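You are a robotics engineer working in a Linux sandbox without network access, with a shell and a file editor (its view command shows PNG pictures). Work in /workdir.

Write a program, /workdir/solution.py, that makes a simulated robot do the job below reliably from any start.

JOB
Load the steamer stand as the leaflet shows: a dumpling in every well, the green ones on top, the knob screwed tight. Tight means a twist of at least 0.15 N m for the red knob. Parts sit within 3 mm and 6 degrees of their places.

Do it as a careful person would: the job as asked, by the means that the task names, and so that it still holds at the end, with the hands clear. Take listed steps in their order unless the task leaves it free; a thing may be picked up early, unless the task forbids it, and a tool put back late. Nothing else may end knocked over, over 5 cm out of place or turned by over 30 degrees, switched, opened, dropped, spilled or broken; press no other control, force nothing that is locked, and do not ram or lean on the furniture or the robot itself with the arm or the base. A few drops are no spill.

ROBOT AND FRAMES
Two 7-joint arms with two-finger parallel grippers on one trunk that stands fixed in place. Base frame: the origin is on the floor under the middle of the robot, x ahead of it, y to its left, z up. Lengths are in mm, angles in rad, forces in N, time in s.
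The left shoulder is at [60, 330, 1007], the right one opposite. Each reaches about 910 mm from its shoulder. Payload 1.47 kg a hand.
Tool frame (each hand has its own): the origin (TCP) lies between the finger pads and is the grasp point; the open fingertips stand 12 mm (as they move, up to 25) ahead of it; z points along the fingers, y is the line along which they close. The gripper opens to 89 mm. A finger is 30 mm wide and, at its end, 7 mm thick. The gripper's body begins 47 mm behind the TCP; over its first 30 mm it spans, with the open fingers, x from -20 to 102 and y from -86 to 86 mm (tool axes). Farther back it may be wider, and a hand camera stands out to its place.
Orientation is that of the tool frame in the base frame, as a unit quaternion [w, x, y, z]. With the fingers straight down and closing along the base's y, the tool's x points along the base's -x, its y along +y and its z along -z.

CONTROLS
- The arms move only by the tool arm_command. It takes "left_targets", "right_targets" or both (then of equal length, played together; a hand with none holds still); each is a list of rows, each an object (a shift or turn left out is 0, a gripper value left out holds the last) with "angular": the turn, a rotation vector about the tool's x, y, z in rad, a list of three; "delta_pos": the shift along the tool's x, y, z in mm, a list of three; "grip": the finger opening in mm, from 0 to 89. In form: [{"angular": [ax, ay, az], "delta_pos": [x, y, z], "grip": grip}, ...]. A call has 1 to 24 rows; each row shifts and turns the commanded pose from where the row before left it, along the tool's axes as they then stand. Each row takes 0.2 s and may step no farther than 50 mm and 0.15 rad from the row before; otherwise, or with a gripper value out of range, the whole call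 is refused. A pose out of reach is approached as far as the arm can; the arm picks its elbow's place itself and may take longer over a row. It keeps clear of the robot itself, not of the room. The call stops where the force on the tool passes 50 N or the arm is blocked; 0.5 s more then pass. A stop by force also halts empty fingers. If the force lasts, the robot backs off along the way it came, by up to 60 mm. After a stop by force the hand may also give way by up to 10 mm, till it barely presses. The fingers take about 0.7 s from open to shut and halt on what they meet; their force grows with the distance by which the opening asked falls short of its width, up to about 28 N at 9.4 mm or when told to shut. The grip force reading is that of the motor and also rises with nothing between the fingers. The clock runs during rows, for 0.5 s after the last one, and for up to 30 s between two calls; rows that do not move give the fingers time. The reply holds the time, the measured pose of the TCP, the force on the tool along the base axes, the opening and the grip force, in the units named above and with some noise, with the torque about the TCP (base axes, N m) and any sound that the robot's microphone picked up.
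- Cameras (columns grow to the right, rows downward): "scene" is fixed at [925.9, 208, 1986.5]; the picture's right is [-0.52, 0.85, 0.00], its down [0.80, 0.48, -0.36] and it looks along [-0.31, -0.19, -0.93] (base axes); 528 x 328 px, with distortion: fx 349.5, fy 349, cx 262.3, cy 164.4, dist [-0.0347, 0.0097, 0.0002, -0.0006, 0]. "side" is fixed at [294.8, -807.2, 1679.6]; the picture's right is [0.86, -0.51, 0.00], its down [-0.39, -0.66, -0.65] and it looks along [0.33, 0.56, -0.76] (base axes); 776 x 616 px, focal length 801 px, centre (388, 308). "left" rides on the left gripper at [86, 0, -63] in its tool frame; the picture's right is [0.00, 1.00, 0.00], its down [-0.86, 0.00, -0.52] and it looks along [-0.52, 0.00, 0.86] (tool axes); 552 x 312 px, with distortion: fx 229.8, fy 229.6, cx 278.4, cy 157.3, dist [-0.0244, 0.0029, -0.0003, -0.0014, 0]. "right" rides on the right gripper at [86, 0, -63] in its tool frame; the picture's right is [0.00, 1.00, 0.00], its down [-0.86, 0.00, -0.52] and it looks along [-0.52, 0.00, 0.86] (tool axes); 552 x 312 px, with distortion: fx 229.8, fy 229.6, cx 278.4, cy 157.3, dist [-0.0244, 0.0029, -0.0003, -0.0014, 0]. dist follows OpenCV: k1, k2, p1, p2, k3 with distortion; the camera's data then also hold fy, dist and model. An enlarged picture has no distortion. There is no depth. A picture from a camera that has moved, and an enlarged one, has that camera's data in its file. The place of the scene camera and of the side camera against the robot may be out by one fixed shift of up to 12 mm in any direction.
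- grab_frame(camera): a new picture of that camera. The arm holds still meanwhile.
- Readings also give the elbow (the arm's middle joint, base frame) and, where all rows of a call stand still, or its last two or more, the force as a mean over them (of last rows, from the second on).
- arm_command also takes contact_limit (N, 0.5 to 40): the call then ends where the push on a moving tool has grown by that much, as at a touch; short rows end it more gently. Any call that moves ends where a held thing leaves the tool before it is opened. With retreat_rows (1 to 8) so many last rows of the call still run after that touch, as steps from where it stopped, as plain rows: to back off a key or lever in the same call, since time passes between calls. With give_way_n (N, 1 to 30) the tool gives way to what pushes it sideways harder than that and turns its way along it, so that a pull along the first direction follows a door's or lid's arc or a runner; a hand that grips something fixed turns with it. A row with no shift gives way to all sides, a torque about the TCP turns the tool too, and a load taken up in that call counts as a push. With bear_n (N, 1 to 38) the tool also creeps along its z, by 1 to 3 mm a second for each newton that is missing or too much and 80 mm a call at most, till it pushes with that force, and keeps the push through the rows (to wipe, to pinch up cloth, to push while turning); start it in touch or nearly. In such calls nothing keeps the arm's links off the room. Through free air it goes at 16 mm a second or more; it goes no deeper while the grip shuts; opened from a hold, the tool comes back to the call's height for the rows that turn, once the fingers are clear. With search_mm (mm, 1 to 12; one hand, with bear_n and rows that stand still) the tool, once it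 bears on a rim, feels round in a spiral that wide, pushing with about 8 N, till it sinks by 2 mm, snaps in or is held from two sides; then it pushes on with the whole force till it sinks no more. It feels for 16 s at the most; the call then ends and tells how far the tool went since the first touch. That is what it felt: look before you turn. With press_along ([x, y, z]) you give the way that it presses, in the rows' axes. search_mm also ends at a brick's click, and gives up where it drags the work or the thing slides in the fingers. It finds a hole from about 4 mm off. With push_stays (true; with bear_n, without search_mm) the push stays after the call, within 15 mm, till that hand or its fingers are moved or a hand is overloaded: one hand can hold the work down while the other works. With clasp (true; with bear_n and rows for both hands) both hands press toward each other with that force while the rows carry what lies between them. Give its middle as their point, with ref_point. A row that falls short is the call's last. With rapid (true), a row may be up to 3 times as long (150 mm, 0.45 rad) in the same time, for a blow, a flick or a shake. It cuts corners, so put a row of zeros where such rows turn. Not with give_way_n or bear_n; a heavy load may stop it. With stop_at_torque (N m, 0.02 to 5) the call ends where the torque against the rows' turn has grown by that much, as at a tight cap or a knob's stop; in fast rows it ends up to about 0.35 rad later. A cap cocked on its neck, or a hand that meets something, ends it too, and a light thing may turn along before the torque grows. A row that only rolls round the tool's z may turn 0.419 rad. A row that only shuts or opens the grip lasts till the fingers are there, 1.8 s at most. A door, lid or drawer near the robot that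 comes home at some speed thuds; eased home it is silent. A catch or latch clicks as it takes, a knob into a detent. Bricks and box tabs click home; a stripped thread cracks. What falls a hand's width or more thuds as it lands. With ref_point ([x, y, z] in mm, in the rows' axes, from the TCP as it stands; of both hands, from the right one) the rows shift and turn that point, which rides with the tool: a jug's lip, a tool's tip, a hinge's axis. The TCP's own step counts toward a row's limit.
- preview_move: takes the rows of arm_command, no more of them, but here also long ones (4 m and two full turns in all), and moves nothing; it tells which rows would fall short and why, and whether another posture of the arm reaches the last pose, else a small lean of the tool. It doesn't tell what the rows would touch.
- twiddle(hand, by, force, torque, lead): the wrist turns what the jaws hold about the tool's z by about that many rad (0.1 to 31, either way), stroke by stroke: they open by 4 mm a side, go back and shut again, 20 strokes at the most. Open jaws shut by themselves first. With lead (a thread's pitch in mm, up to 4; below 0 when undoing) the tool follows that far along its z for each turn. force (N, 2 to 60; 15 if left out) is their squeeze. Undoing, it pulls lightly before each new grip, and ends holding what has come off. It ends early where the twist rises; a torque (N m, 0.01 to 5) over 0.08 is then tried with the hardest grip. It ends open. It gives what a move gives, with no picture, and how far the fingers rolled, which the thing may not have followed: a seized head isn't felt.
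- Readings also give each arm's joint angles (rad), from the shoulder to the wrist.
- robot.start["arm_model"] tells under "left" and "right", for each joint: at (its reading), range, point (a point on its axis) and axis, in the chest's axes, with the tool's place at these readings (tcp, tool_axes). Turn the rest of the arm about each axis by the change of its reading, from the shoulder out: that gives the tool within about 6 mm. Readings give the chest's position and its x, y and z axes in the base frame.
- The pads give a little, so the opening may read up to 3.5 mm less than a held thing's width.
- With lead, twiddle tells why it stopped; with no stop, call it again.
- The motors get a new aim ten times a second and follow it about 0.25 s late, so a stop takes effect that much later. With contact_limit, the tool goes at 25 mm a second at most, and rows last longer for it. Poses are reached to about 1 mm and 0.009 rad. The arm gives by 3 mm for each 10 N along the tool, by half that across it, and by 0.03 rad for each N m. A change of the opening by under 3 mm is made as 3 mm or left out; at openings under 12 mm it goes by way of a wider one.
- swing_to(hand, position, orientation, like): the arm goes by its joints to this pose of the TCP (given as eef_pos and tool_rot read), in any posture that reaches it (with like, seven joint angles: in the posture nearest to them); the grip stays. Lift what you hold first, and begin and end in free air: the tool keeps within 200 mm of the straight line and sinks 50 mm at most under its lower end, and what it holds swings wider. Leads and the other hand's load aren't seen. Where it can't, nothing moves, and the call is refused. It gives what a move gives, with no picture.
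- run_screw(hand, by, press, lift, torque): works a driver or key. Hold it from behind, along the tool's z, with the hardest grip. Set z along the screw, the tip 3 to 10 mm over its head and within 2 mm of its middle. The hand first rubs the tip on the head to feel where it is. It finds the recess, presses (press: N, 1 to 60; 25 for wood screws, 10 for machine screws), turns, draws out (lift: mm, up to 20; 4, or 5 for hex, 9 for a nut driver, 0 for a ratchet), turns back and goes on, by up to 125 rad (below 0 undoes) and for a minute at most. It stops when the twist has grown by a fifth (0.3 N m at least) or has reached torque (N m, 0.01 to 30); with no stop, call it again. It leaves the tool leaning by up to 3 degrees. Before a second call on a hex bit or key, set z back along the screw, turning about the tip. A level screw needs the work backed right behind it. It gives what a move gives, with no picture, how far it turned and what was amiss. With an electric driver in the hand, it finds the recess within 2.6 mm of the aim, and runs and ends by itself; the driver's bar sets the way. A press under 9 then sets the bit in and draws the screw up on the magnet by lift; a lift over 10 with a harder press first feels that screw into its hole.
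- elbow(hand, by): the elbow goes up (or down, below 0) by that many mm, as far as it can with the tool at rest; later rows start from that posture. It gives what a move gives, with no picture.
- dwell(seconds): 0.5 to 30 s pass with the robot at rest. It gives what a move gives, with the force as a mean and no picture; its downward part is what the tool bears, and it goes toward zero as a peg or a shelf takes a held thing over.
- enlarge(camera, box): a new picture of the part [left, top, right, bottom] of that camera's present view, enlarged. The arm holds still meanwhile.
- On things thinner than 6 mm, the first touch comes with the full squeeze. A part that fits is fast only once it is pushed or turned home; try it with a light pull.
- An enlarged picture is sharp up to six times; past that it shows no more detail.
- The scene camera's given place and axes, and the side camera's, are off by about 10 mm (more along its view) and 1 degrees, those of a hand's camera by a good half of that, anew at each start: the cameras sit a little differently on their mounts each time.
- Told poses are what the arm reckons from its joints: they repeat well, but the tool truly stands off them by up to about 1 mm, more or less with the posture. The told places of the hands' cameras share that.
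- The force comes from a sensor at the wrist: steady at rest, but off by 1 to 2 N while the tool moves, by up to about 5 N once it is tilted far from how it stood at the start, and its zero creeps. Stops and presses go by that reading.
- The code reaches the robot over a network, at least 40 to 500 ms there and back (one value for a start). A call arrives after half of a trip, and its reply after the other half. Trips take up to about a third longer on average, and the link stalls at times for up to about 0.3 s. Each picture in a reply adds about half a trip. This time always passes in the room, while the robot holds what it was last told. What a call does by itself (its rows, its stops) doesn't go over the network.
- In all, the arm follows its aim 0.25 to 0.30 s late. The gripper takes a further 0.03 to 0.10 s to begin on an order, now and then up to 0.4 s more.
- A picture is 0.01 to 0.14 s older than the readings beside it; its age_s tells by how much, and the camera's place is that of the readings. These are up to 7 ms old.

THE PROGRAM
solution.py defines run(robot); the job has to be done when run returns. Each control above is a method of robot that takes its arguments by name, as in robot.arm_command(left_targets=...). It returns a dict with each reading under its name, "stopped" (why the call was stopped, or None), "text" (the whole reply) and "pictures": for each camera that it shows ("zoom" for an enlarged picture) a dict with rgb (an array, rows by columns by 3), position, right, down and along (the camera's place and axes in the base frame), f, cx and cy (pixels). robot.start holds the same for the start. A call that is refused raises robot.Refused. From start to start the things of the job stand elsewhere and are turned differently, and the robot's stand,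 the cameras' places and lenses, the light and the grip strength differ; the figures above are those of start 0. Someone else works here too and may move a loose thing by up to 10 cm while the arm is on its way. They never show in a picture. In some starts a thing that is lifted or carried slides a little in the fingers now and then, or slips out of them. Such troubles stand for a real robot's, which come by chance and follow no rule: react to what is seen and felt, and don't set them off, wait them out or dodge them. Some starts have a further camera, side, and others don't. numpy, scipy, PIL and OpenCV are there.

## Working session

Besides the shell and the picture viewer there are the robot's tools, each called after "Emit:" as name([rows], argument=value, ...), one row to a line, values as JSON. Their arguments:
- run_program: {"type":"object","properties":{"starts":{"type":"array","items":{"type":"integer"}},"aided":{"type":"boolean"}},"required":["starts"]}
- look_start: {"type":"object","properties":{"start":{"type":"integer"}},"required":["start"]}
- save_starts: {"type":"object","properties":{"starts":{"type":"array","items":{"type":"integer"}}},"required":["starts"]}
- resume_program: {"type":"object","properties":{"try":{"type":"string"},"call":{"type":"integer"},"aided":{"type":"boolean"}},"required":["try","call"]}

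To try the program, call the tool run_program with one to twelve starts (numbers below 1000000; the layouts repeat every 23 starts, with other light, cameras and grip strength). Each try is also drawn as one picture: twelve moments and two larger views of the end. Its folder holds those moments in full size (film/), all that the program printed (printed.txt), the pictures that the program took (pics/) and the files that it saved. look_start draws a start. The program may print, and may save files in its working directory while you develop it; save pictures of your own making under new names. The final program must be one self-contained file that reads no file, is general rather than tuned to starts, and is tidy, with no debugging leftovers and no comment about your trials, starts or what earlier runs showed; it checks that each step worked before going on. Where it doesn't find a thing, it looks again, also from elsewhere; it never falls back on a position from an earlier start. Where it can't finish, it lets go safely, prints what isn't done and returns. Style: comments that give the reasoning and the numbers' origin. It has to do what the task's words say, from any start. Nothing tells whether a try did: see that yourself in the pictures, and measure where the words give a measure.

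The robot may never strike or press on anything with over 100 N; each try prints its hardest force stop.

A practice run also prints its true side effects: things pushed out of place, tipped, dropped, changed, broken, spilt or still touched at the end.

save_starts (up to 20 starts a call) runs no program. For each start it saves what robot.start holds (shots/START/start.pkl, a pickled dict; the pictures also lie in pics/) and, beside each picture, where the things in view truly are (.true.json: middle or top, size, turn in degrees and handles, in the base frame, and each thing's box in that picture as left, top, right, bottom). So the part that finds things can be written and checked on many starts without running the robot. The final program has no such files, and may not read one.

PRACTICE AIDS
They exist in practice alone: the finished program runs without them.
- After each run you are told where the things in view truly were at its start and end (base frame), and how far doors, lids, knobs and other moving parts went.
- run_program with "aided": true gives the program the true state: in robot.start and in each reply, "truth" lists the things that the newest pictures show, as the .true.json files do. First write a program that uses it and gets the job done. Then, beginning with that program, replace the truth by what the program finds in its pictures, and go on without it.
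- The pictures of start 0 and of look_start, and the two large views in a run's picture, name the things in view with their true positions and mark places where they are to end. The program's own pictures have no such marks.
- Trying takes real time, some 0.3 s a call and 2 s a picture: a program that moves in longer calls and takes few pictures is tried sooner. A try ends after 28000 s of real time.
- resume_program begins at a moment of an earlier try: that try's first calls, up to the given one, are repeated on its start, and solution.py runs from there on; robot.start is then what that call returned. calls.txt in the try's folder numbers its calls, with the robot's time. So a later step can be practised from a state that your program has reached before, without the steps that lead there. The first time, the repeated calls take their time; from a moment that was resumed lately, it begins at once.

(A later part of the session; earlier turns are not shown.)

Emit:
run_program(starts=[115,118,119,120,126,128,132,135,136,137], aided=true)

```text
start 115: the program ran to its end; ended at 1649 s after 913 calls; force stops 0; side effects: none; picture: runs/038_start115/film.png
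truly, at the start (base frame, mm): steamer stand middle [578.0, 40.0, 853.0], turned -90.0 degrees; short spacer middle [521.0, -64.0, 780.0], turned 129.0 degrees; steamer plate middle [631.0, 582.0, 777.0], turned -67.0 degrees; wheat dumpling middle [630.0, -151.0, 783.0], turned 73.0 degrees; wheat dumpling middle [559.0, -291.0, 783.0], turned 71.0 degrees; wheat dumpling middle [487.0, -151.0, 783.0], turned 104.0 degrees; wheat dumpling middle [655.0, -218.0, 783.0], turned 77.0 degrees; long spacer middle [444.0, -7.0, 788.0], turned 24.0 degrees; steamer plate middle [516.0, 352.0, 777.0], turned -70.0 degrees; wheat dumpling middle [557.0, -358.0, 783.0], turned 71.0 degrees; wheat dumpling middle [622.0, -377.0, 783.0], turned 96.0 degrees; wheat dumpling middle [663.0, -315.0, 783.0], turned -125.0 degrees; wheat dumpling middle [559.0, -146.0, 783.0], turned -101.0 degrees; long spacer middle [603.0, -70.0, 788.0], turned -90.0 degrees; steamer plate middle [600.0, 204.0, 777.0], turned -50.0 degrees; spinach dumpling middle [693.0, -405.0, 779.0], turned 142.0 degrees
truly, at the end (base frame, mm): steamer stand middle [579.0, 39.0, 853.0], turned -94.0 degrees; short spacer middle [580.0, 40.0, 792.0], turned 139.0 degrees; steamer plate middle [579.0, 40.0, 903.0], turned 176.0 degrees; wheat dumpling middle [548.0, 11.0, 867.0], turned 90.0 degrees; wheat dumpling middle [547.0, 11.0, 821.0], turned 101.0 degrees; wheat dumpling middle [610.0, 67.0, 821.0], turned 120.0 degrees; wheat dumpling middle [551.0, 71.0, 867.0], turned 98.0 degrees; long spacer middle [579.0, 39.0, 876.0], turned 17.0 degrees; steamer plate middle [580.0, 39.0, 857.0], turned -94.0 degrees; wheat dumpling middle [608.0, 7.0, 867.0], turned 92.0 degrees; wheat dumpling middle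 [613.0, 67.0, 867.0], turned 131.0 degrees; wheat dumpling middle [551.0, 70.0, 821.0], turned -95.0 degrees; wheat dumpling middle [608.0, 6.0, 821.0], turned -86.0 degrees; long spacer middle [580.0, 38.0, 830.0], turned 86.0 degrees; steamer plate middle [579.0, 39.0, 811.0], turned -94.0 degrees; spinach dumpling middle [552.0, 72.0, 913.0], turned 52.0 degrees
Step 17: a part slipped out of the fingers.
Step 20: a part slipped out of the fingers.
The stand is loaded and its knob is tight.
real 1887

start 118: the program ran to its end; ended at 1727 s after 878 calls; force stops 0; side effects: none; picture: runs/038_start118/film.png
truly, at the start (base frame, mm): steamer stand middle [678.0, 90.0, 853.0], turned -90.0 degrees; short spacer middle [774.0, 29.0, 780.0], turned 26.0 degrees; steamer plate middle [678.0, 611.0, 777.0], turned 150.0 degrees; wheat dumpling middle [560.0, -95.0, 783.0], turned 153.0 degrees; wheat dumpling middle [659.0, -241.0, 783.0], turned 71.0 degrees; wheat dumpling middle [562.0, -164.0, 783.0], turned 81.0 degrees; wheat dumpling middle [726.0, -168.0, 783.0], turned 137.0 degrees; long spacer middle [564.0, -20.0, 788.0], turned -56.0 degrees; steamer plate middle [616.0, 402.0, 777.0], turned -70.0 degrees; wheat dumpling middle [657.0, -308.0, 783.0], turned 71.0 degrees; wheat dumpling middle [669.0, -391.0, 779.0], turned 118.0 degrees; wheat dumpling middle [744.0, -253.0, 783.0], turned 18.0 degrees; wheat dumpling middle [659.0, -96.0, 783.0], turned -101.0 degrees; long spacer middle [555.0, 173.0, 788.0], turned -23.0 degrees; steamer plate middle [700.0, 254.0, 777.0], turned -50.0 degrees; spinach dumpling middle [586.0, -270.0, 783.0], turned -105.0 degrees
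truly, at the end (base frame, mm): steamer stand middle [679.0, 90.0, 853.0], turned -93.0 degrees; short spacer middle [679.0, 90.0, 914.0], turned -4.0 degrees; steamer plate middle [680.0, 90.0, 903.0], turned 87.0 degrees; wheat dumpling middle [651.0, 122.0, 821.0], turned 174.0 degrees; wheat dumpling middle [712.0, 119.0, 867.0], turned 5.0 degrees; wheat dumpling middle [709.0, 59.0, 867.0], turned 99.0 degrees; wheat dumpling middle [712.0, 119.0, 821.0], turned 88.0 degrees; long spacer middle [679.0, 90.0, 830.0], turned -65.0 degrees; steamer plate middle [679.0, 90.0, 857.0], turned -93.0 degrees; wheat dumpling middle [647.0, 62.0, 867.0], turned 93.0 degrees; wheat dumpling middle [651.0, 122.0, 867.0], turned 168.0 degrees; wheat dumpling middle [648.0, 63.0, 821.0], turned 35.0 degrees; wheat dumpling middle [708.0, 59.0, 821.0], turned 17.0 degrees; long spacer middle [679.0, 90.0, 876.0], turned -25.0 degrees; steamer plate middle [679.0, 91.0, 811.0], turned -93.0 degrees; spinach dumpling middle [711.0, 118.0, 913.0], turned -24.0 degrees
Step 7: the fingers missed the long spacer.
The stand is loaded and its knob is tight.
real 1988

start 119: the program ran to its end; ended at 1428 s after 819 calls; force stops 0; side effects: none; picture: runs/038_start119/film.png
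truly, at the start (base frame, mm): steamer stand middle [678.0, 40.0, 853.0], turned -90.0 degrees; short spacer middle [570.0, 128.0, 780.0], turned 157.0 degrees; steamer plate middle [673.0, 587.0, 777.0], turned 150.0 degrees; wheat dumpling middle [573.0, -135.0, 783.0], turned -103.0 degrees; wheat dumpling middle [659.0, -291.0, 783.0], turned 71.0 degrees; wheat dumpling middle [550.0, -58.0, 783.0], turned -153.0 degrees; wheat dumpling middle [695.0, -479.0, 774.0], turned 16.0 degrees; long spacer middle [551.0, 25.0, 788.0], turned -97.0 degrees; steamer plate middle [616.0, 352.0, 777.0], turned -70.0 degrees; wheat dumpling middle [608.0, -79.0, 783.0], turned 87.0 degrees; wheat dumpling middle [727.0, -216.0, 783.0], turned 164.0 degrees; wheat dumpling middle [598.0, -439.0, 779.0], turned 148.0 degrees; wheat dumpling middle [668.0, -138.0, 783.0], turned 164.0 degrees; long spacer middle [607.0, -204.0, 788.0], turned -145.0 degrees; steamer plate middle [700.0, 204.0, 777.0], turned -50.0 degrees; spinach dumpling middle [731.0, -151.0, 783.0], turned 42.0 degrees
truly, at the end (base frame, mm): steamer stand middle [675.0, 40.0, 853.0], turned -95.0 degrees; short spacer middle [675.0, 39.0, 914.0], turned -173.0 degrees; steamer plate middle [675.0, 40.0, 903.0], turned 175.0 degrees; wheat dumpling middle [647.0, 73.0, 821.0], turned -83.0 degrees; wheat dumpling middle [708.0, 69.0, 867.0], turned 155.0 degrees; wheat dumpling middle [708.0, 68.0, 821.0], turned -169.0 degrees; wheat dumpling middle [646.0, 73.0, 867.0], turned 134.0 degrees; long spacer middle [675.0, 40.0, 830.0], turned -118.0 degrees; steamer plate middle [675.0, 40.0, 857.0], turned -95.0 degrees; wheat dumpling middle [702.0, 8.0, 821.0], turned 91.0 degrees; wheat dumpling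 middle [703.0, 7.0, 867.0], turned -178.0 degrees; wheat dumpling middle [641.0, 13.0, 867.0], turned 1.0 degrees; wheat dumpling middle [642.0, 13.0, 821.0], turned 164.0 degrees; long spacer middle [675.0, 39.0, 876.0], turned -132.0 degrees; steamer plate middle [675.0, 40.0, 811.0], turned -95.0 degrees; spinach dumpling middle [643.0, 13.0, 913.0], turned 42.0 degrees
Step 10: the wheat dumpling may not sit in the middle of its well.
The stand is loaded and its knob is tight.
real 1673

start 120: the program ran to its end; ended at 2122 s after 1137 calls; force stops 0; side effects: none; picture: runs/038_start120/film.png
truly, at the start (base frame, mm): steamer stand middle [628.0, -60.0, 853.0], turned -90.0 degrees; short spacer middle [539.0, -203.0, 780.0], turned -77.0 degrees; steamer plate middle [610.0, 458.0, 777.0], turned -165.0 degrees; wheat dumpling middle [672.0, -226.0, 783.0], turned 168.0 degrees; wheat dumpling middle [609.0, -391.0, 783.0], turned 71.0 degrees; wheat dumpling middle [537.0, -251.0, 783.0], turned 104.0 degrees; wheat dumpling middle [722.0, -332.0, 783.0], turned -144.0 degrees; long spacer middle [591.0, -161.0, 788.0], turned 139.0 degrees; steamer plate middle [566.0, 252.0, 777.0], turned -70.0 degrees; wheat dumpling middle [607.0, -458.0, 783.0], turned 71.0 degrees; wheat dumpling middle [540.0, -320.0, 783.0], turned -154.0 degrees; wheat dumpling middle [670.0, -576.0, 774.0], turned 62.0 degrees; wheat dumpling middle [609.0, -246.0, 783.0], turned -101.0 degrees; long spacer middle [510.0, -168.0, 788.0], turned -80.0 degrees; steamer plate middle [650.0, 104.0, 777.0], turned -50.0 degrees; spinach dumpling middle [522.0, -424.0, 783.0], turned -54.0 degrees
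truly, at the end (base frame, mm): steamer stand middle [627.0, -59.0, 853.0], turned -94.0 degrees; short spacer middle [627.0, -59.0, 914.0], turned -27.0 degrees; steamer plate middle [628.0, -60.0, 903.0], turned 176.0 degrees; wheat dumpling middle [660.0, -31.0, 821.0], turned 148.0 degrees; wheat dumpling middle [656.0, -91.0, 867.0], turned 72.0 degrees; wheat dumpling middle [657.0, -91.0, 821.0], turned 124.0 degrees; wheat dumpling middle [600.0, -27.0, 821.0], turned -123.0 degrees; long spacer middle [627.0, -60.0, 830.0], turned -47.0 degrees; steamer plate middle [628.0, -59.0, 857.0], turned -94.0 degrees; wheat dumpling middle [595.0, -87.0, 821.0], turned 107.0 degrees; wheat dumpling middle [599.0, -27.0, 867.0], turned 45.0 degrees; wheat dumpling middle [596.0, -88.0, 867.0], turned 145.0 degrees; wheat dumpling middle [660.0, -31.0, 867.0], turned -85.0 degrees; long spacer middle [627.0, -59.0, 876.0], turned -87.0 degrees; steamer plate middle [627.0, -59.0, 811.0], turned -94.0 degrees; spinach dumpling middle [600.0, -26.0, 913.0], turned -18.0 degrees
Step 5: a part slipped out of the fingers.
Step 12: a part slipped out of the fingers.
The stand is loaded and its knob is tight.
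real 2350

start 126: the program ran to its end; ended at 1434 s after 857 calls; force stops 0; side effects: none; picture: runs/038_start126/film.png
truly, at the start (base frame, mm): steamer stand middle [628.0, -10.0, 853.0], turned -90.0 degrees; short spacer middle [547.0, -129.0, 780.0], turned 6.0 degrees; steamer plate middle [603.0, 514.0, 777.0], turned 151.0 degrees; wheat dumpling middle [680.0, -201.0, 783.0], turned 73.0 degrees; wheat dumpling middle [609.0, -341.0, 783.0], turned 71.0 degrees; wheat dumpling middle [537.0, -201.0, 783.0], turned 104.0 degrees; wheat dumpling middle [676.0, -268.0, 783.0], turned 137.0 degrees; long spacer middle [498.0, -135.0, 788.0], turned 162.0 degrees; steamer plate middle [566.0, 302.0, 777.0], turned -70.0 degrees; wheat dumpling middle [512.0, -443.0, 783.0], turned 116.0 degrees; wheat dumpling middle [540.0, -270.0, 783.0], turned -154.0 degrees; wheat dumpling middle [614.0, -178.0, 783.0], turned -142.0 degrees; wheat dumpling middle [516.0, -24.0, 783.0], turned 31.0 degrees; long spacer middle [725.0, -72.0, 788.0], turned 142.0 degrees; steamer plate middle [650.0, 154.0, 777.0], turned -50.0 degrees; spinach dumpling middle [536.0, -336.0, 783.0], turned -81.0 degrees
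truly, at the end (base frame, mm): steamer stand middle [627.0, -10.0, 853.0], turned -93.0 degrees; short spacer middle [627.0, -10.0, 914.0], turned -22.0 degrees; steamer plate middle [628.0, -10.0, 903.0], turned 86.0 degrees; wheat dumpling middle [600.0, 22.0, 867.0], turned 75.0 degrees; wheat dumpling middle [596.0, -40.0, 867.0], turned 93.0 degrees; wheat dumpling middle [599.0, 21.0, 821.0], turned 121.0 degrees; wheat dumpling middle [595.0, -40.0, 821.0], turned 174.0 degrees; long spacer middle [627.0, -11.0, 830.0], turned 177.0 degrees; steamer plate middle [628.0, -10.0, 857.0], turned -93.0 degrees; wheat dumpling middle [656.0, -42.0, 867.0], turned 153.0 degrees; wheat dumpling middle [660.0, 17.0, 867.0], turned -136.0 degrees; wheat dumpling middle [656.0, -43.0, 821.0], turned -120.0 degrees; wheat dumpling middle [659.0, 17.0, 821.0], turned 49.0 degrees; long spacer middle [627.0, -10.0, 876.0], turned 153.0 degrees; steamer plate middle [628.0, -11.0, 811.0], turned -3.0 degrees; spinach dumpling middle [661.0, 18.0, 913.0], turned -79.0 degrees
Step 5: the fingers missed the wheat dumpling.
The stand is loaded and its knob is tight.
real 1717

start 128: the program ran to its end; ended at 1387 s after 760 calls; force stops 0; side effects: none; picture: runs/038_start128/film.png
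truly, at the start (base frame, mm): steamer stand middle [578.0, -10.0, 853.0], turned -90.0 degrees; short spacer middle [457.0, -188.0, 780.0], turned 85.0 degrees; steamer plate middle [600.0, 450.0, 777.0], turned -90.0 degrees; wheat dumpling middle [678.0, -15.0, 783.0], turned -4.0 degrees; wheat dumpling middle [493.0, -491.0, 779.0], turned -113.0 degrees; wheat dumpling middle [462.0, -49.0, 783.0], turned -108.0 degrees; wheat dumpling middle [619.0, -180.0, 783.0], turned 143.0 degrees; long spacer middle [564.0, -329.0, 788.0], turned -160.0 degrees; steamer plate middle [516.0, 302.0, 777.0], turned -70.0 degrees; wheat dumpling middle [573.0, -450.0, 783.0], turned 61.0 degrees; wheat dumpling middle [490.0, -270.0, 783.0], turned -154.0 degrees; wheat dumpling middle [629.0, -337.0, 783.0], turned -145.0 degrees; wheat dumpling middle [521.0, -192.0, 783.0], turned -153.0 degrees; long spacer middle [671.0, -194.0, 788.0], turned -97.0 degrees; steamer plate middle [600.0, 154.0, 777.0], turned -50.0 degrees; spinach dumpling middle [486.0, -336.0, 783.0], turned -81.0 degrees
truly, at the end (base frame, mm): steamer stand middle [578.0, -11.0, 853.0], turned -95.0 degrees; short spacer middle [578.0, -11.0, 792.0], turned 100.0 degrees; steamer plate middle [578.0, -11.0, 903.0], turned -95.0 degrees; wheat dumpling middle [549.0, 22.0, 867.0], turned -48.0 degrees; wheat dumpling middle [544.0, -40.0, 867.0], turned -54.0 degrees; wheat dumpling middle [610.0, 17.0, 821.0], turned -92.0 degrees; wheat dumpling middle [605.0, -43.0, 821.0], turned 163.0 degrees; long spacer middle [578.0, -11.0, 876.0], turned -146.0 degrees; steamer plate middle [577.0, -11.0, 857.0], turned -95.0 degrees; wheat dumpling middle [605.0, -43.0, 867.0], turned 97.0 degrees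; wheat dumpling middle [545.0, -39.0, 821.0], turned -118.0 degrees; wheat dumpling middle [610.0, 17.0, 867.0], turned -110.0 degrees; wheat dumpling middle [550.0, 21.0, 821.0], turned -133.0 degrees; long spacer middle [578.0, -10.0, 830.0], turned -59.0 degrees; steamer plate middle [578.0, -11.0, 811.0], turned -94.0 degrees; spinach dumpling middle [611.0, 17.0, 913.0], turned -66.0 degrees
The stand is loaded and its knob is tight.
real 1666

start 132: the program ran to its end; ended at 1304 s after 794 calls; force stops 0; side effects: none; picture: runs/038_start132/film.png
truly, at the start (base frame, mm): steamer stand middle [628.0, -10.0, 853.0], turned -90.0 degrees; short spacer middle [502.0, 121.0, 780.0], turned -7.0 degrees; steamer plate middle [596.0, 511.0, 777.0], turned 146.0 degrees; wheat dumpling middle [672.0, -182.0, 783.0], turned 93.0 degrees; wheat dumpling middle [636.0, -466.0, 783.0], turned -177.0 degrees; wheat dumpling middle [537.0, -201.0, 783.0], turned 104.0 degrees; wheat dumpling middle [676.0, -268.0, 783.0], turned 137.0 degrees; long spacer middle [580.0, -143.0, 788.0], turned 27.0 degrees; steamer plate middle [566.0, 302.0, 777.0], turned -70.0 degrees; wheat dumpling middle [597.0, -336.0, 783.0], turned -93.0 degrees; wheat dumpling middle [540.0, -270.0, 783.0], turned -154.0 degrees; wheat dumpling middle [679.0, -337.0, 783.0], turned -145.0 degrees; wheat dumpling middle [609.0, -196.0, 783.0], turned -101.0 degrees; long spacer middle [653.0, -120.0, 788.0], turned -90.0 degrees; steamer plate middle [650.0, 154.0, 777.0], turned -50.0 degrees; spinach dumpling middle [536.0, -336.0, 783.0], turned -81.0 degrees
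truly, at the end (base frame, mm): steamer stand middle [628.0, -12.0, 853.0], turned -95.0 degrees; short spacer middle [629.0, -12.0, 914.0], turned -36.0 degrees; steamer plate middle [629.0, -13.0, 903.0], turned 86.0 degrees; wheat dumpling middle [662.0, 15.0, 821.0], turned 109.0 degrees; wheat dumpling middle [596.0, -40.0, 867.0], turned -127.0 degrees; wheat dumpling middle [660.0, 16.0, 867.0], turned 105.0 degrees; wheat dumpling middle [657.0, -44.0, 867.0], turned 158.0 degrees; long spacer middle [629.0, -12.0, 876.0], turned 54.0 degrees; steamer plate middle [628.0, -12.0, 857.0], turned -94.0 degrees; wheat dumpling middle [600.0, 20.0, 867.0], turned -63.0 degrees; wheat dumpling middle [656.0, -45.0, 821.0], turned -134.0 degrees; wheat dumpling middle [601.0, 19.0, 821.0], turned -130.0 degrees; wheat dumpling middle [596.0, -40.0, 821.0], turned -100.0 degrees; long spacer middle [628.0, -12.0, 830.0], turned 109.0 degrees; steamer plate middle [628.0, -13.0, 811.0], turned -95.0 degrees; spinach dumpling middle [601.0, 20.0, 913.0], turned -61.0 degrees
Step 18: the fingers missed the green dumpling.
The stand is loaded and its knob is tight.
real 1638

start 135: the program ran to its end; ended at 1374 s after 812 calls; force stops 0; side effects: none; picture: runs/038_start135/film.png
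truly, at the start (base frame, mm): steamer stand middle [578.0, 90.0, 853.0], turned -90.0 degrees; short spacer middle [479.0, 33.0, 780.0], turned -136.0 degrees; steamer plate middle [652.0, 599.0, 777.0], turned -172.0 degrees; wheat dumpling middle [630.0, -101.0, 783.0], turned 73.0 degrees; wheat dumpling middle [456.0, -367.0, 783.0], turned -70.0 degrees; wheat dumpling middle [456.0, 106.0, 783.0], turned 79.0 degrees; wheat dumpling middle [626.0, -168.0, 783.0], turned 137.0 degrees; long spacer middle [578.0, -44.0, 788.0], turned -67.0 degrees; steamer plate middle [516.0, 402.0, 777.0], turned -70.0 degrees; wheat dumpling middle [582.0, -249.0, 783.0], turned -164.0 degrees; wheat dumpling middle [486.0, -208.0, 783.0], turned 113.0 degrees; wheat dumpling middle [652.0, -251.0, 783.0], turned 25.0 degrees; wheat dumpling middle [449.0, 210.0, 783.0], turned 81.0 degrees; long spacer middle [471.0, 161.0, 788.0], turned 158.0 degrees; steamer plate middle [600.0, 254.0, 777.0], turned -50.0 degrees; spinach dumpling middle [466.0, -285.0, 783.0], turned 121.0 degrees
truly, at the end (base frame, mm): steamer stand middle [578.0, 90.0, 853.0], turned -94.0 degrees; short spacer middle [577.0, 90.0, 792.0], turned -133.0 degrees; steamer plate middle [578.0, 90.0, 903.0], turned 177.0 degrees; wheat dumpling middle [546.0, 62.0, 821.0], turned 154.0 degrees; wheat dumpling middle [549.0, 124.0, 867.0], turned -94.0 degrees; wheat dumpling middle [606.0, 58.0, 821.0], turned 55.0 degrees; wheat dumpling middle [549.0, 123.0, 821.0], turned 159.0 degrees; long spacer middle [578.0, 90.0, 876.0], turned -41.0 degrees; steamer plate middle [578.0, 91.0, 857.0], turned -93.0 degrees; wheat dumpling middle [609.0, 119.0, 867.0], turned 108.0 degrees; wheat dumpling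 middle [606.0, 58.0, 867.0], turned 134.0 degrees; wheat dumpling middle [546.0, 63.0, 867.0], turned 53.0 degrees; wheat dumpling middle [609.0, 119.0, 821.0], turned 52.0 degrees; long spacer middle [578.0, 90.0, 830.0], turned 153.0 degrees; steamer plate middle [577.0, 90.0, 811.0], turned -3.0 degrees; spinach dumpling middle [607.0, 58.0, 913.0], turned 152.0 degrees
Step 11: the fingers missed the wheat dumpling.
The stand is loaded and its knob is tight.
real 1630

start 136: the program ran to its end; ended at 1602 s after 974 calls; force stops 0; side effects: none; picture: runs/038_start136/film.png
truly, at the start (base frame, mm): steamer stand middle [678.0, 40.0, 853.0], turned -90.0 degrees; short spacer middle [555.0, 59.0, 780.0], turned -133.0 degrees; steamer plate middle [643.0, 582.0, 777.0], turned 166.0 degrees; wheat dumpling middle [577.0, -211.0, 783.0], turned -140.0 degrees; wheat dumpling middle [659.0, -291.0, 783.0], turned 71.0 degrees; wheat dumpling middle [557.0, 141.0, 783.0], turned 149.0 degrees; wheat dumpling middle [792.0, -164.0, 779.0], turned -71.0 degrees; long spacer middle [663.0, -50.0, 788.0], turned 26.0 degrees; steamer plate middle [616.0, 352.0, 777.0], turned -70.0 degrees; wheat dumpling middle [721.0, -66.0, 783.0], turned 50.0 degrees; wheat dumpling middle [555.0, -55.0, 783.0], turned -121.0 degrees; wheat dumpling middle [571.0, -479.0, 774.0], turned 102.0 degrees; wheat dumpling middle [725.0, -178.0, 783.0], turned 178.0 degrees; long spacer middle [596.0, -108.0, 788.0], turned -119.0 degrees; steamer plate middle [700.0, 204.0, 777.0], turned -50.0 degrees; spinach dumpling middle [549.0, -284.0, 783.0], turned -64.0 degrees
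truly, at the end (base frame, mm): steamer stand middle [677.0, 41.0, 853.0], turned -93.0 degrees; short spacer middle [676.0, 41.0, 914.0], turned -136.0 degrees; steamer plate middle [677.0, 41.0, 903.0], turned 178.0 degrees; wheat dumpling middle [706.0, 9.0, 867.0], turned -114.0 degrees; wheat dumpling middle [709.0, 71.0, 867.0], turned 179.0 degrees; wheat dumpling middle [645.0, 13.0, 821.0], turned 135.0 degrees; wheat dumpling middle [646.0, 13.0, 867.0], turned -49.0 degrees; long spacer middle [676.0, 42.0, 830.0], turned -10.0 degrees; steamer plate middle [677.0, 41.0, 857.0], turned -92.0 degrees; wheat dumpling middle [706.0, 10.0, 821.0], turned 81.0 degrees; wheat dumpling middle [707.0, 71.0, 821.0], turned -110.0 degrees; wheat dumpling middle [647.0, 72.0, 867.0], turned -75.0 degrees; wheat dumpling middle [648.0, 74.0, 821.0], turned -165.0 degrees; long spacer middle [677.0, 41.0, 876.0], turned -91.0 degrees; steamer plate middle [677.0, 42.0, 811.0], turned -92.0 degrees; spinach dumpling middle [706.0, 9.0, 913.0], turned -62.0 degrees
Step 1: the fingers missed the short spacer.
The stand is loaded and its knob is tight.
real 1816

start 137: the program ran to its end; ended at 1380 s after 882 calls; force stops 0; side effects: none; picture: runs/038_start137/film.png
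truly, at the start (base frame, mm): steamer stand middle [624.0, -8.0, 853.0], turned -90.0 degrees; short spacer middle [550.0, -120.0, 780.0], turned 68.0 degrees; steamer plate middle [642.0, 534.0, 777.0], turned 156.0 degrees; wheat dumpling middle [676.0, -199.0, 783.0], turned 73.0 degrees; wheat dumpling middle [605.0, -339.0, 783.0], turned 71.0 degrees; wheat dumpling middle [499.0, -185.0, 783.0], turned -66.0 degrees; wheat dumpling middle [672.0, -266.0, 783.0], turned 137.0 degrees; long spacer middle [497.0, 103.0, 788.0], turned 57.0 degrees; steamer plate middle [561.0, 304.0, 777.0], turned -70.0 degrees; wheat dumpling middle [595.0, -401.0, 783.0], turned 9.0 degrees; wheat dumpling middle [506.0, -269.0, 783.0], turned 179.0 degrees; wheat dumpling middle [675.0, -335.0, 783.0], turned -145.0 degrees; wheat dumpling middle [709.0, -419.0, 783.0], turned -91.0 degrees; long spacer middle [491.0, -35.0, 788.0], turned 113.0 degrees; steamer plate middle [645.0, 156.0, 777.0], turned -50.0 degrees; spinach dumpling middle [565.0, -275.0, 783.0], turned 158.0 degrees
truly, at the end (base frame, mm): steamer stand middle [623.0, -9.0, 853.0], turned -90.0 degrees; short spacer middle [550.0, -120.0, 780.0], turned 68.0 degrees; steamer plate middle [642.0, 534.0, 777.0], turned 156.0 degrees; wheat dumpling middle [596.0, 22.0, 821.0], turned -50.0 degrees; wheat dumpling middle [655.0, 19.0, 867.0], turned 96.0 degrees; wheat dumpling middle [594.0, 23.0, 867.0], turned -132.0 degrees; wheat dumpling middle [592.0, -37.0, 822.0], turned 163.0 degrees; long spacer middle [497.0, 103.0, 788.0], turned 57.0 degrees; steamer plate middle [623.0, -9.0, 857.0], turned -93.0 degrees; wheat dumpling middle [653.0, -41.0, 821.0], turned 65.0 degrees; wheat dumpling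 middle [655.0, 20.0, 821.0], turned 84.0 degrees; wheat dumpling middle [679.0, -62.0, 783.0], turned 49.0 degrees; wheat dumpling middle [652.0, -40.0, 867.0], turned -52.0 degrees; long spacer middle [624.0, -9.0, 830.0], turned 112.0 degrees; steamer plate middle [624.0, -9.0, 811.0], turned -93.0 degrees; spinach dumpling middle [565.0, -275.0, 783.0], turned 158.0 degrees
Step 2: the fingers met something on the way to the plate.
Step 3: a part slipped out of the fingers.
Step 3: a part slipped out of the fingers.
Step 4: a part slipped out of the fingers.
Step 12: no wheat dumpling can be reached.
Step 12: no wheat dumpling can be reached.
Step 12: no wheat dumpling can be reached.
Step 12: no wheat dumpling can be reached.
Step 12: no wheat dumpling can be reached.
Step 12: no wheat dumpling can be reached.
Step 12: no wheat dumpling can be reached.
Step 12: no wheat dumpling can be reached.
Step 12: no wheat dumpling can be reached.
Step 12: no wheat dumpling can be reached.
Step 12: no wheat dumpling can be reached.
Step 12: no wheat dumpling can be reached.
Step 12: no wheat dumpling can be reached.
Step 12: no wheat dumpling can be reached.
Step 12: no wheat dumpling can be reached.
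Step 12: no wheat dumpling can be reached.
Step 12: no wheat dumpling can be reached.
Step 12: no wheat dumpling can be reached.
Step 12: no wheat dumpling can be reached.
Step 12: no wheat dumpling can be reached.
Step 12: no wheat dumpling can be reached.
Step 12: no wheat dumpling can be reached.
Step 12: no wheat dumpling can be reached.
Step 12: no wheat dumpling can be reached.
Not finished: the wheat dumpling could not be put on.
Still to go on: wheat dumpling, long spacer, plate, green dumpling, green dumpling, green dumpling, green dumpling, short spacer, knob.
real 1395
```

```bash
cd /workdir && grep -v "poses\|settle\|lead" runs/038_start137/dbg.txt | sed -n 12,75p | cut -c1-210
```

```text
  down [ 0.55 -0.88  2.7 ] [0.2 0.3 0.1]
  seated [ 0.33 -0.16  0.25] 0.9 tilt 0.0 yaw 45.0 <[ -0.31   0.25 -60.75] 0 -90.0>
2 plate left [646. 155. 778.] tilt 0 pitch 0 [ 0.  72.  24.6] ('final', np.float64(811.5), 0) mark -0.4 clock 181.0 plan 0.0
  hover [-0.55  0.33  0.2 ] 24 <[ 0.08 -0.56  1.18] 0 -50.0>
   !! left stopped in row 11 (left hand): the force on the tool changed by as much as was asked; the commanded pose now l [] [691.6 100.4 811.2] [-0.2  0.1  0.7]
   !! left stopped in row 4 (left hand): the force on the tool changed by as much as was asked; the commanded pose now li [] [691.8 100.3 811.1] [-0.2  0.4  0.4]
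!!! Step 2: the fingers met something on the way to the plate.
survey [625.35  -9.93 775.  ] 20 [('wheat', [0.98, 0.98, 0.73, 0.88, 0.84, 0.79, 1.0, 0.79]), ('green', [0.95, 0.9, 0.75, 0.75]), ('short', [0.94]), ('long ', [0.87, 0.88]), ('knob', [0.99]), ('plate', [69.0, 6
2 plate left [621. 137. 779.] tilt 0 pitch 0 [ 0.  72.  24.6] ('final', np.float64(811.5), 0) mark -0.1 clock 242.3 plan 0.0
  hover [ 0.14  0.74 -0.18] 24 <[ 0.31 -0.06  1.48] 0 -49.0>
  grip 6.5 23.2 err [ 0.02 -0.04  0.1 ]
  rim [-1.24  0.19  0.06] 1.0 <[  0.11  -0.74 -77.94] 0 -90.0>
  rod [-0.1   0.35 -0.  ] 0.82 [624.01  -9.39 932.  ]
  held [ 0.3  68.97 29.05] moved [ 0.12 -2.8   7.21] turn [ 6.21 -0.07 -0.  ] 24 6.0 <[ 0.72 -0.29  1.33] 7 -90.0>
  held [ 0.2  68.96 29.36] moved [-0.1  -0.01  0.31] turn [0.16 0.06 0.01] 24 6.0 <[0.66 0.11 0.92] 1 -90.0>
  enter [0. 0.] True [  0.72  -0.41 -10.46] [-0.6  1.  -1.2] [-0.4  1. ]
   !! left stopped in row 4 (left hand): the force on the tool changed by as much as was asked; the commanded pose now li [] [624.7  62.6 948.5] [-0.1  0.3 -1.5]
  down [-0.58 -0.11  1.24] [ 0.9  0.6 -1.1]
  seated [-0.85 -0.24  0.78] 18 tilt 0.2 yaw 45.0 <[0.16 0.37 1.28] 0 -90.0>
3 wheat dumpling right [ 678. -200.  784.] tilt 0 pitch 0 [ 0.   0.  24.4] ('final', np.float64(828.5), 10) mark -3.8 clock 281.4 plan 10.9
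  hover [-2.69  0.41  0.  ] 0.9 <[-0.44 -0.9   0.5 ] 0 73.0>
  grip 35.1 2.5 err [0.64 0.2  0.6 ]
   !! right stopped in row 8 (right hand): the held thing left the tool; the commanded pose is now the measured one [] [661.7 -71.  982.4] [-0.3 -0.3  0.6]
  held [-1.15  0.03 18.87] moved [-1.3   0.03 -1.62] turn [-0.08 -0.43 -0.  ] 0.18 34.1 
!!! Step 3: a part slipped out of the fingers.
survey [625.04 -10.62 775.  ] 20 [('wheat', [0.98, 0.97, 0.96, 0.88, 0.79, 0.73, 0.81, 0.79]), ('green', [0.95, 0.75, 0.9, 0.82]), ('short', [0.94]), ('long ', [0.88, 0.87]), ('knob', [0.99]), ('plate', [69.0, 
3 wheat dumpling left [ 500. -187.  784.] tilt 0 pitch -10 [-5.   0.  24.4] ('final', np.float64(821.5), 0) mark -1.6 clock 421.9 plan 7.1
  hover [-1.37  1.71  0.  ] 0.79 <[-0.36 -0.35  0.5 ] 0 -66.0>
  grip 35.1 2.8 err [ 0.24  0.63 -0.5 ]
   !! left stopped in row 11 (left hand): the held thing left the tool; the commanded pose is now the measured one [] [570.5  64.4 919.8] [-0.1  0.  -0.4]
  held [-1.65  0.05 21.68] moved [1.93 0.05 2.11] turn [-0.51  0.69 -0.09] 0.16 33.5 
!!! Step 3: a part slipped out of the fingers.
survey [624.07 -10.23 775.  ] 20 [('wheat', [1.0, 0.98, 0.99, 0.97, 0.79, 0.88, 0.81, 0.73]), ('green', [0.95, 0.9, 0.81, 0.75]), ('short', [0.94]), ('long ', [0.87, 0.88]), ('knob', [0.99]), ('plate', [69.0, 6
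  inspect wheat dumpling [598.73  28.27 821.55] tilt 154 28 match 0.78 0.97 <[0.73 0.27 1.55] 159 -106.0>
3 wheat dumpling left [599.  28. 822.] tilt 154 pitch 159 [-7.   0.  19.4] ('aside', array([570., 125., 784.]), 154) mark -15.6 clock 605.3 plan 1.8
  hover [-0.01 -0.87  0.  ] 0.79 <[ 0.73 -0.59  1.55] 159 -106.0>
  grip 34.8 2.4 err [ 0.12 -0.5  -0.07]
  held [-11.9    0.03  23.72] moved [-3.87  0.03  2.57] turn [-0.29  2.85 -0.11] 0.72 34.8 <[ 0.62 -0.69  0.88] 156 -101.0>
  lowered [0.43 0.23 0.81] [-0.3  0.3 -0.1]
3 wheat dumpling left [ 507. -269.  784.] tilt 0 pitch -10 [-5.   0.  24.4] ('final', np.float64(821.5), 0) mark -2.8 clock 635.4 plan 8.0
  hover [-2.14 -0.14  0.  ] 0.87 <[-0.8  -0.45  0.5 ] 0 179.0>
  grip 35.1 3.5 err [ 0.01 -0.27  0.2 ]
  vents 45.0 18
  held [-4.34  0.09 20.35] moved [0.08 0.09 0.21] turn [-1.38  0.85 -0.24] 0.51 35.1 <[-0.01  0.18 -0.39] 0 84.0>
  well [655.63  19.07 807.4 ] [0.74 0.43] 18
  lowered [ 0.18 -0.23  1.01] [-0.4 -0.1 -0.3]
  placed [-0.29  0.26  0.  ] 0.69 <[-0.65  0.33  0.9 ] 0 84.0>
4 wheat dumpling right [ 677. -335.  784.] tilt 0 pitch -10 [-5.   0.  24.4] ('final', np.float64(821.5), 0) mark -1.3 clock 574.8 plan 2.2
  hover [-2.11  0.02  0.  ] 0.83 <[-0.56 -0.08  0.5 ] 0 -145.0>
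  grip 35.1 2.7 err [-0.27 -0.28 -0.3 ]
   !! right stopped in row 11 (right hand): the held thing left the tool; the commanded pose is now the measured one [] [653.7 -61.2 886.7] [ 0.3 -0.5 -0.6]
  held [-2.64  0.04 21.47] moved [1.21 0.04 1.74] turn [-0.17  0.54 -0.03] 0.25 34.1 
!!! Step 4: a part slipped out of the fingers.
survey [625.82 -10.56 775.  ] 26 [('wheat', [0.98, 0.98, 0.81, 0.99, 1.0, 0.88, 0.71]), ('green', [0.97, 0.94, 0.9, 0.84]), ('short', [0.94]), ('long ', [0.88, 0.87]), ('knob', [0.99]), ('plate', [69.0, 62.0])]
4 wheat dumpling right [ 596. -401.  784.] tilt 0 pitch -10 [-5.   0.  24.4] ('final', np.float64(821.5), 0) mark -1.4 clock 811.8 plan 1.1
  hover [-1.28 -0.39  0.  ] 0.77 <[-0.33  0.04  0.5 ] 0 9.0>
  grip 35.1 2.9 err [-0.45  0.09  0.  ]
  vents 45.0 12
  held [-3.96  0.08 19.13] moved [ 0.25  0.08 -0.84] turn [-0.67  0.36 -0.12] 0.43 35.1 <[-0.38 -0.09  1.07] 1 64.0>
  well [652.05 -40.7  807.5 ] [-1.69  2.  ] 12
  lowered [0.18 0.02 0.47] [ 0.2 -0.4 -0.6]
  placed [ 0.53 -0.02  0.  ] 0.79 <[-0.42  0.28  1.  ] 0 65.0>
  inspect wheat dumpling [679.35 -63.08 783.32] tilt 161 -119 match 0.72 0.85 <[ 0.35 -1.08  0.32] 159 49.0>
  inspect wheat dumpling [697.55 -99.54 783.5 ] tilt 0 0 match 0.82 0.85 <[ 0.55 -0.54  0.5 ] 0 93.0>
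```

```bash
cd /workdir && for s in 118 126 132 135 136; do echo == $s; grep -v "poses\|settle\|lead" runs/038_start$s/dbg.txt | grep -B4 -A3 "missed" | grep -v survey | cut -c1-150; done; grep -B3 -A3 "may not sit" runs/038_start119/dbg.txt | cut -c1-150
```

```text
== 118
  placed [ 0.87 -0.87 -0.  ] 0.84 <[-0.85 -0.73  0.67] 0 177.0>
7 long spacer left [554. 173. 788.] tilt 0 pitch 28 [ 0.  0. 25.] ('final', np.float64(832.0), 0) mark -1.5 clock 445.7 plan 0.6
  hover [ 0.17 -0.07 -0.04] 0.99 <[-0.38 -0.28 -0.04] 0 -23.0>
  grip 0.0 22.8 err [ 0.05 -0.06  0.37]
!!! Step 7: the fingers missed the long spacer.
7 long spacer right [564. -20. 788.] tilt 0 pitch -28 [ 0.  0. 25.] ('final', np.float64(832.0), 0) mark -1.3 clock 549.0 plan 0.7
  hover [-1.49  1.65  0.04] 0.98 <[-1.01  1.17  0.05] 0 -56.0>
== 126
5 wheat dumpling right [ 681. -203.  784.] tilt 0 pitch -10 [-5.   0.  24.4] ('final', np.float64(821.5), 0) mark -1.2 clock 294.8 plan 2.6
  hover [-1.07  0.79  0.  ] 0.85 <[ 0.15 -1.13  0.5 ] 0 73.0>
  grip 33.5 0.1 err [-0.33 -0.1  -0.3 ]
  held [-4.94  0.03 18.96] moved [-0.66  0.03 -0.68] turn [-0.46 -0.23 -0.08] 0.16 33.5 
!!! Step 5: the fingers missed the wheat dumpling.
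5 wheat dumpling left [ 538. -202.  784.] tilt 0 pitch -10 [-5.   0.  24.4] ('final', np.float64(821.5), 0) mark -1.2 clock 350.4 plan 2.6
  hover [-1.41  0.9   0.  ] 0.92 <[-0.04  0.05  0.5 ] 0 104.0>
== 132
  inspect green dumpling [ 681.31 -408.7   783.5 ] tilt 0 0 match 0.85 0.96 
18 green dumpling right [ 681. -409.  784.] tilt 0 pitch 0 [-5.   0.  24.4] ('final', np.float64(913.5), 0) mark -0.7 clock 894.5 plan 13.6
  hover [-0.77 -0.8   0.  ] 0.87 
  grip 43.9 0.1 err [ 0.53  0.41 -1.  ]
!!! Step 18: the fingers missed the green dumpling.
18 green dumpling right [ 681. -410.  784.] tilt 0 pitch 0 [-5.   0.  24.4] ('final', np.float64(913.5), 0) mark -0.9 clock 982.1 plan 0.3
  hover [0.2  0.18 0.  ] 0.86 
== 135
11 wheat dumpling right [ 653. -250.  784.] tilt 0 pitch 0 [-5.   0.  24.4] ('final', np.float64(867.5), 0) mark -0.8 clock 464.8 plan 1.2
  hover [-0.46  0.38  0.  ] 0.82 <[0.7 1.1 0.5] 0 25.0>
  grip 33.6 0.1 err [ 0.47 -0.19  0.2 ]
  held [-5.74 -0.02 17.7 ] moved [-0.41 -0.02 -0.42] turn [-0.09 -0.01  0.  ] 0.22 33.6 
!!! Step 11: the fingers missed the wheat dumpling.
  inspect wheat dumpling [ 624.62 -191.97  783.5 ] tilt 0 0 match 0.86 0.99 <[-0.38  1.03  0.5 ] 0 25.0>
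11 wheat dumpling right [ 625. -192.  784.] tilt 0 pitch 0 [-5.   0.  24.4] ('final', np.float64(874.5), 10) mark -5.0 clock 694.7 plan 32.4
== 136
1 short spacer left [554.  58. 780.] tilt 0 pitch 40 [ 5.  0. 25.] ('final', np.float64(794.0), 0) mark -2.1 clock 69.4 plan 8.6
  hover [ 1.5  -0.12  0.02] 0.99 <[ 0.21 -0.98  0.02] 0 -133.0>
  grip 0.0 22.5 err [-0.08 -0.04  0.82]
!!! Step 1: the fingers missed the short spacer.
1 short spacer right [ 544. -120.  780.] tilt 0 pitch 40 [ 5.  0. 25.] ('final', np.float64(794.0), 0) mark -2.4 clock 201.9 plan 1.8
  hover [-0.28 -0.48 -0.03] 0.99 
   settle [ 2.81 -0.54  1.57] [ 0.11 -0.04 -0.13] 
  lowered [0.21 0.16 0.47] [-0.3 -0.5  0.1]
  placed [2.35 2.5  0.  ] 0.74 <[-0.05  2.13  3.44] 8 160.0>
!!! Step 10: the wheat dumpling may not sit in the middle of its well.
     lead 0.0 29 -16 0.82
     lead 0.16 0 0 0.7
  inspect wheat dumpling [708.86  70.63 867.5 ] tilt 0 0 match 0.7 0.9 <[-0.14 -0.37  3.5 ] 8 160.0>
```

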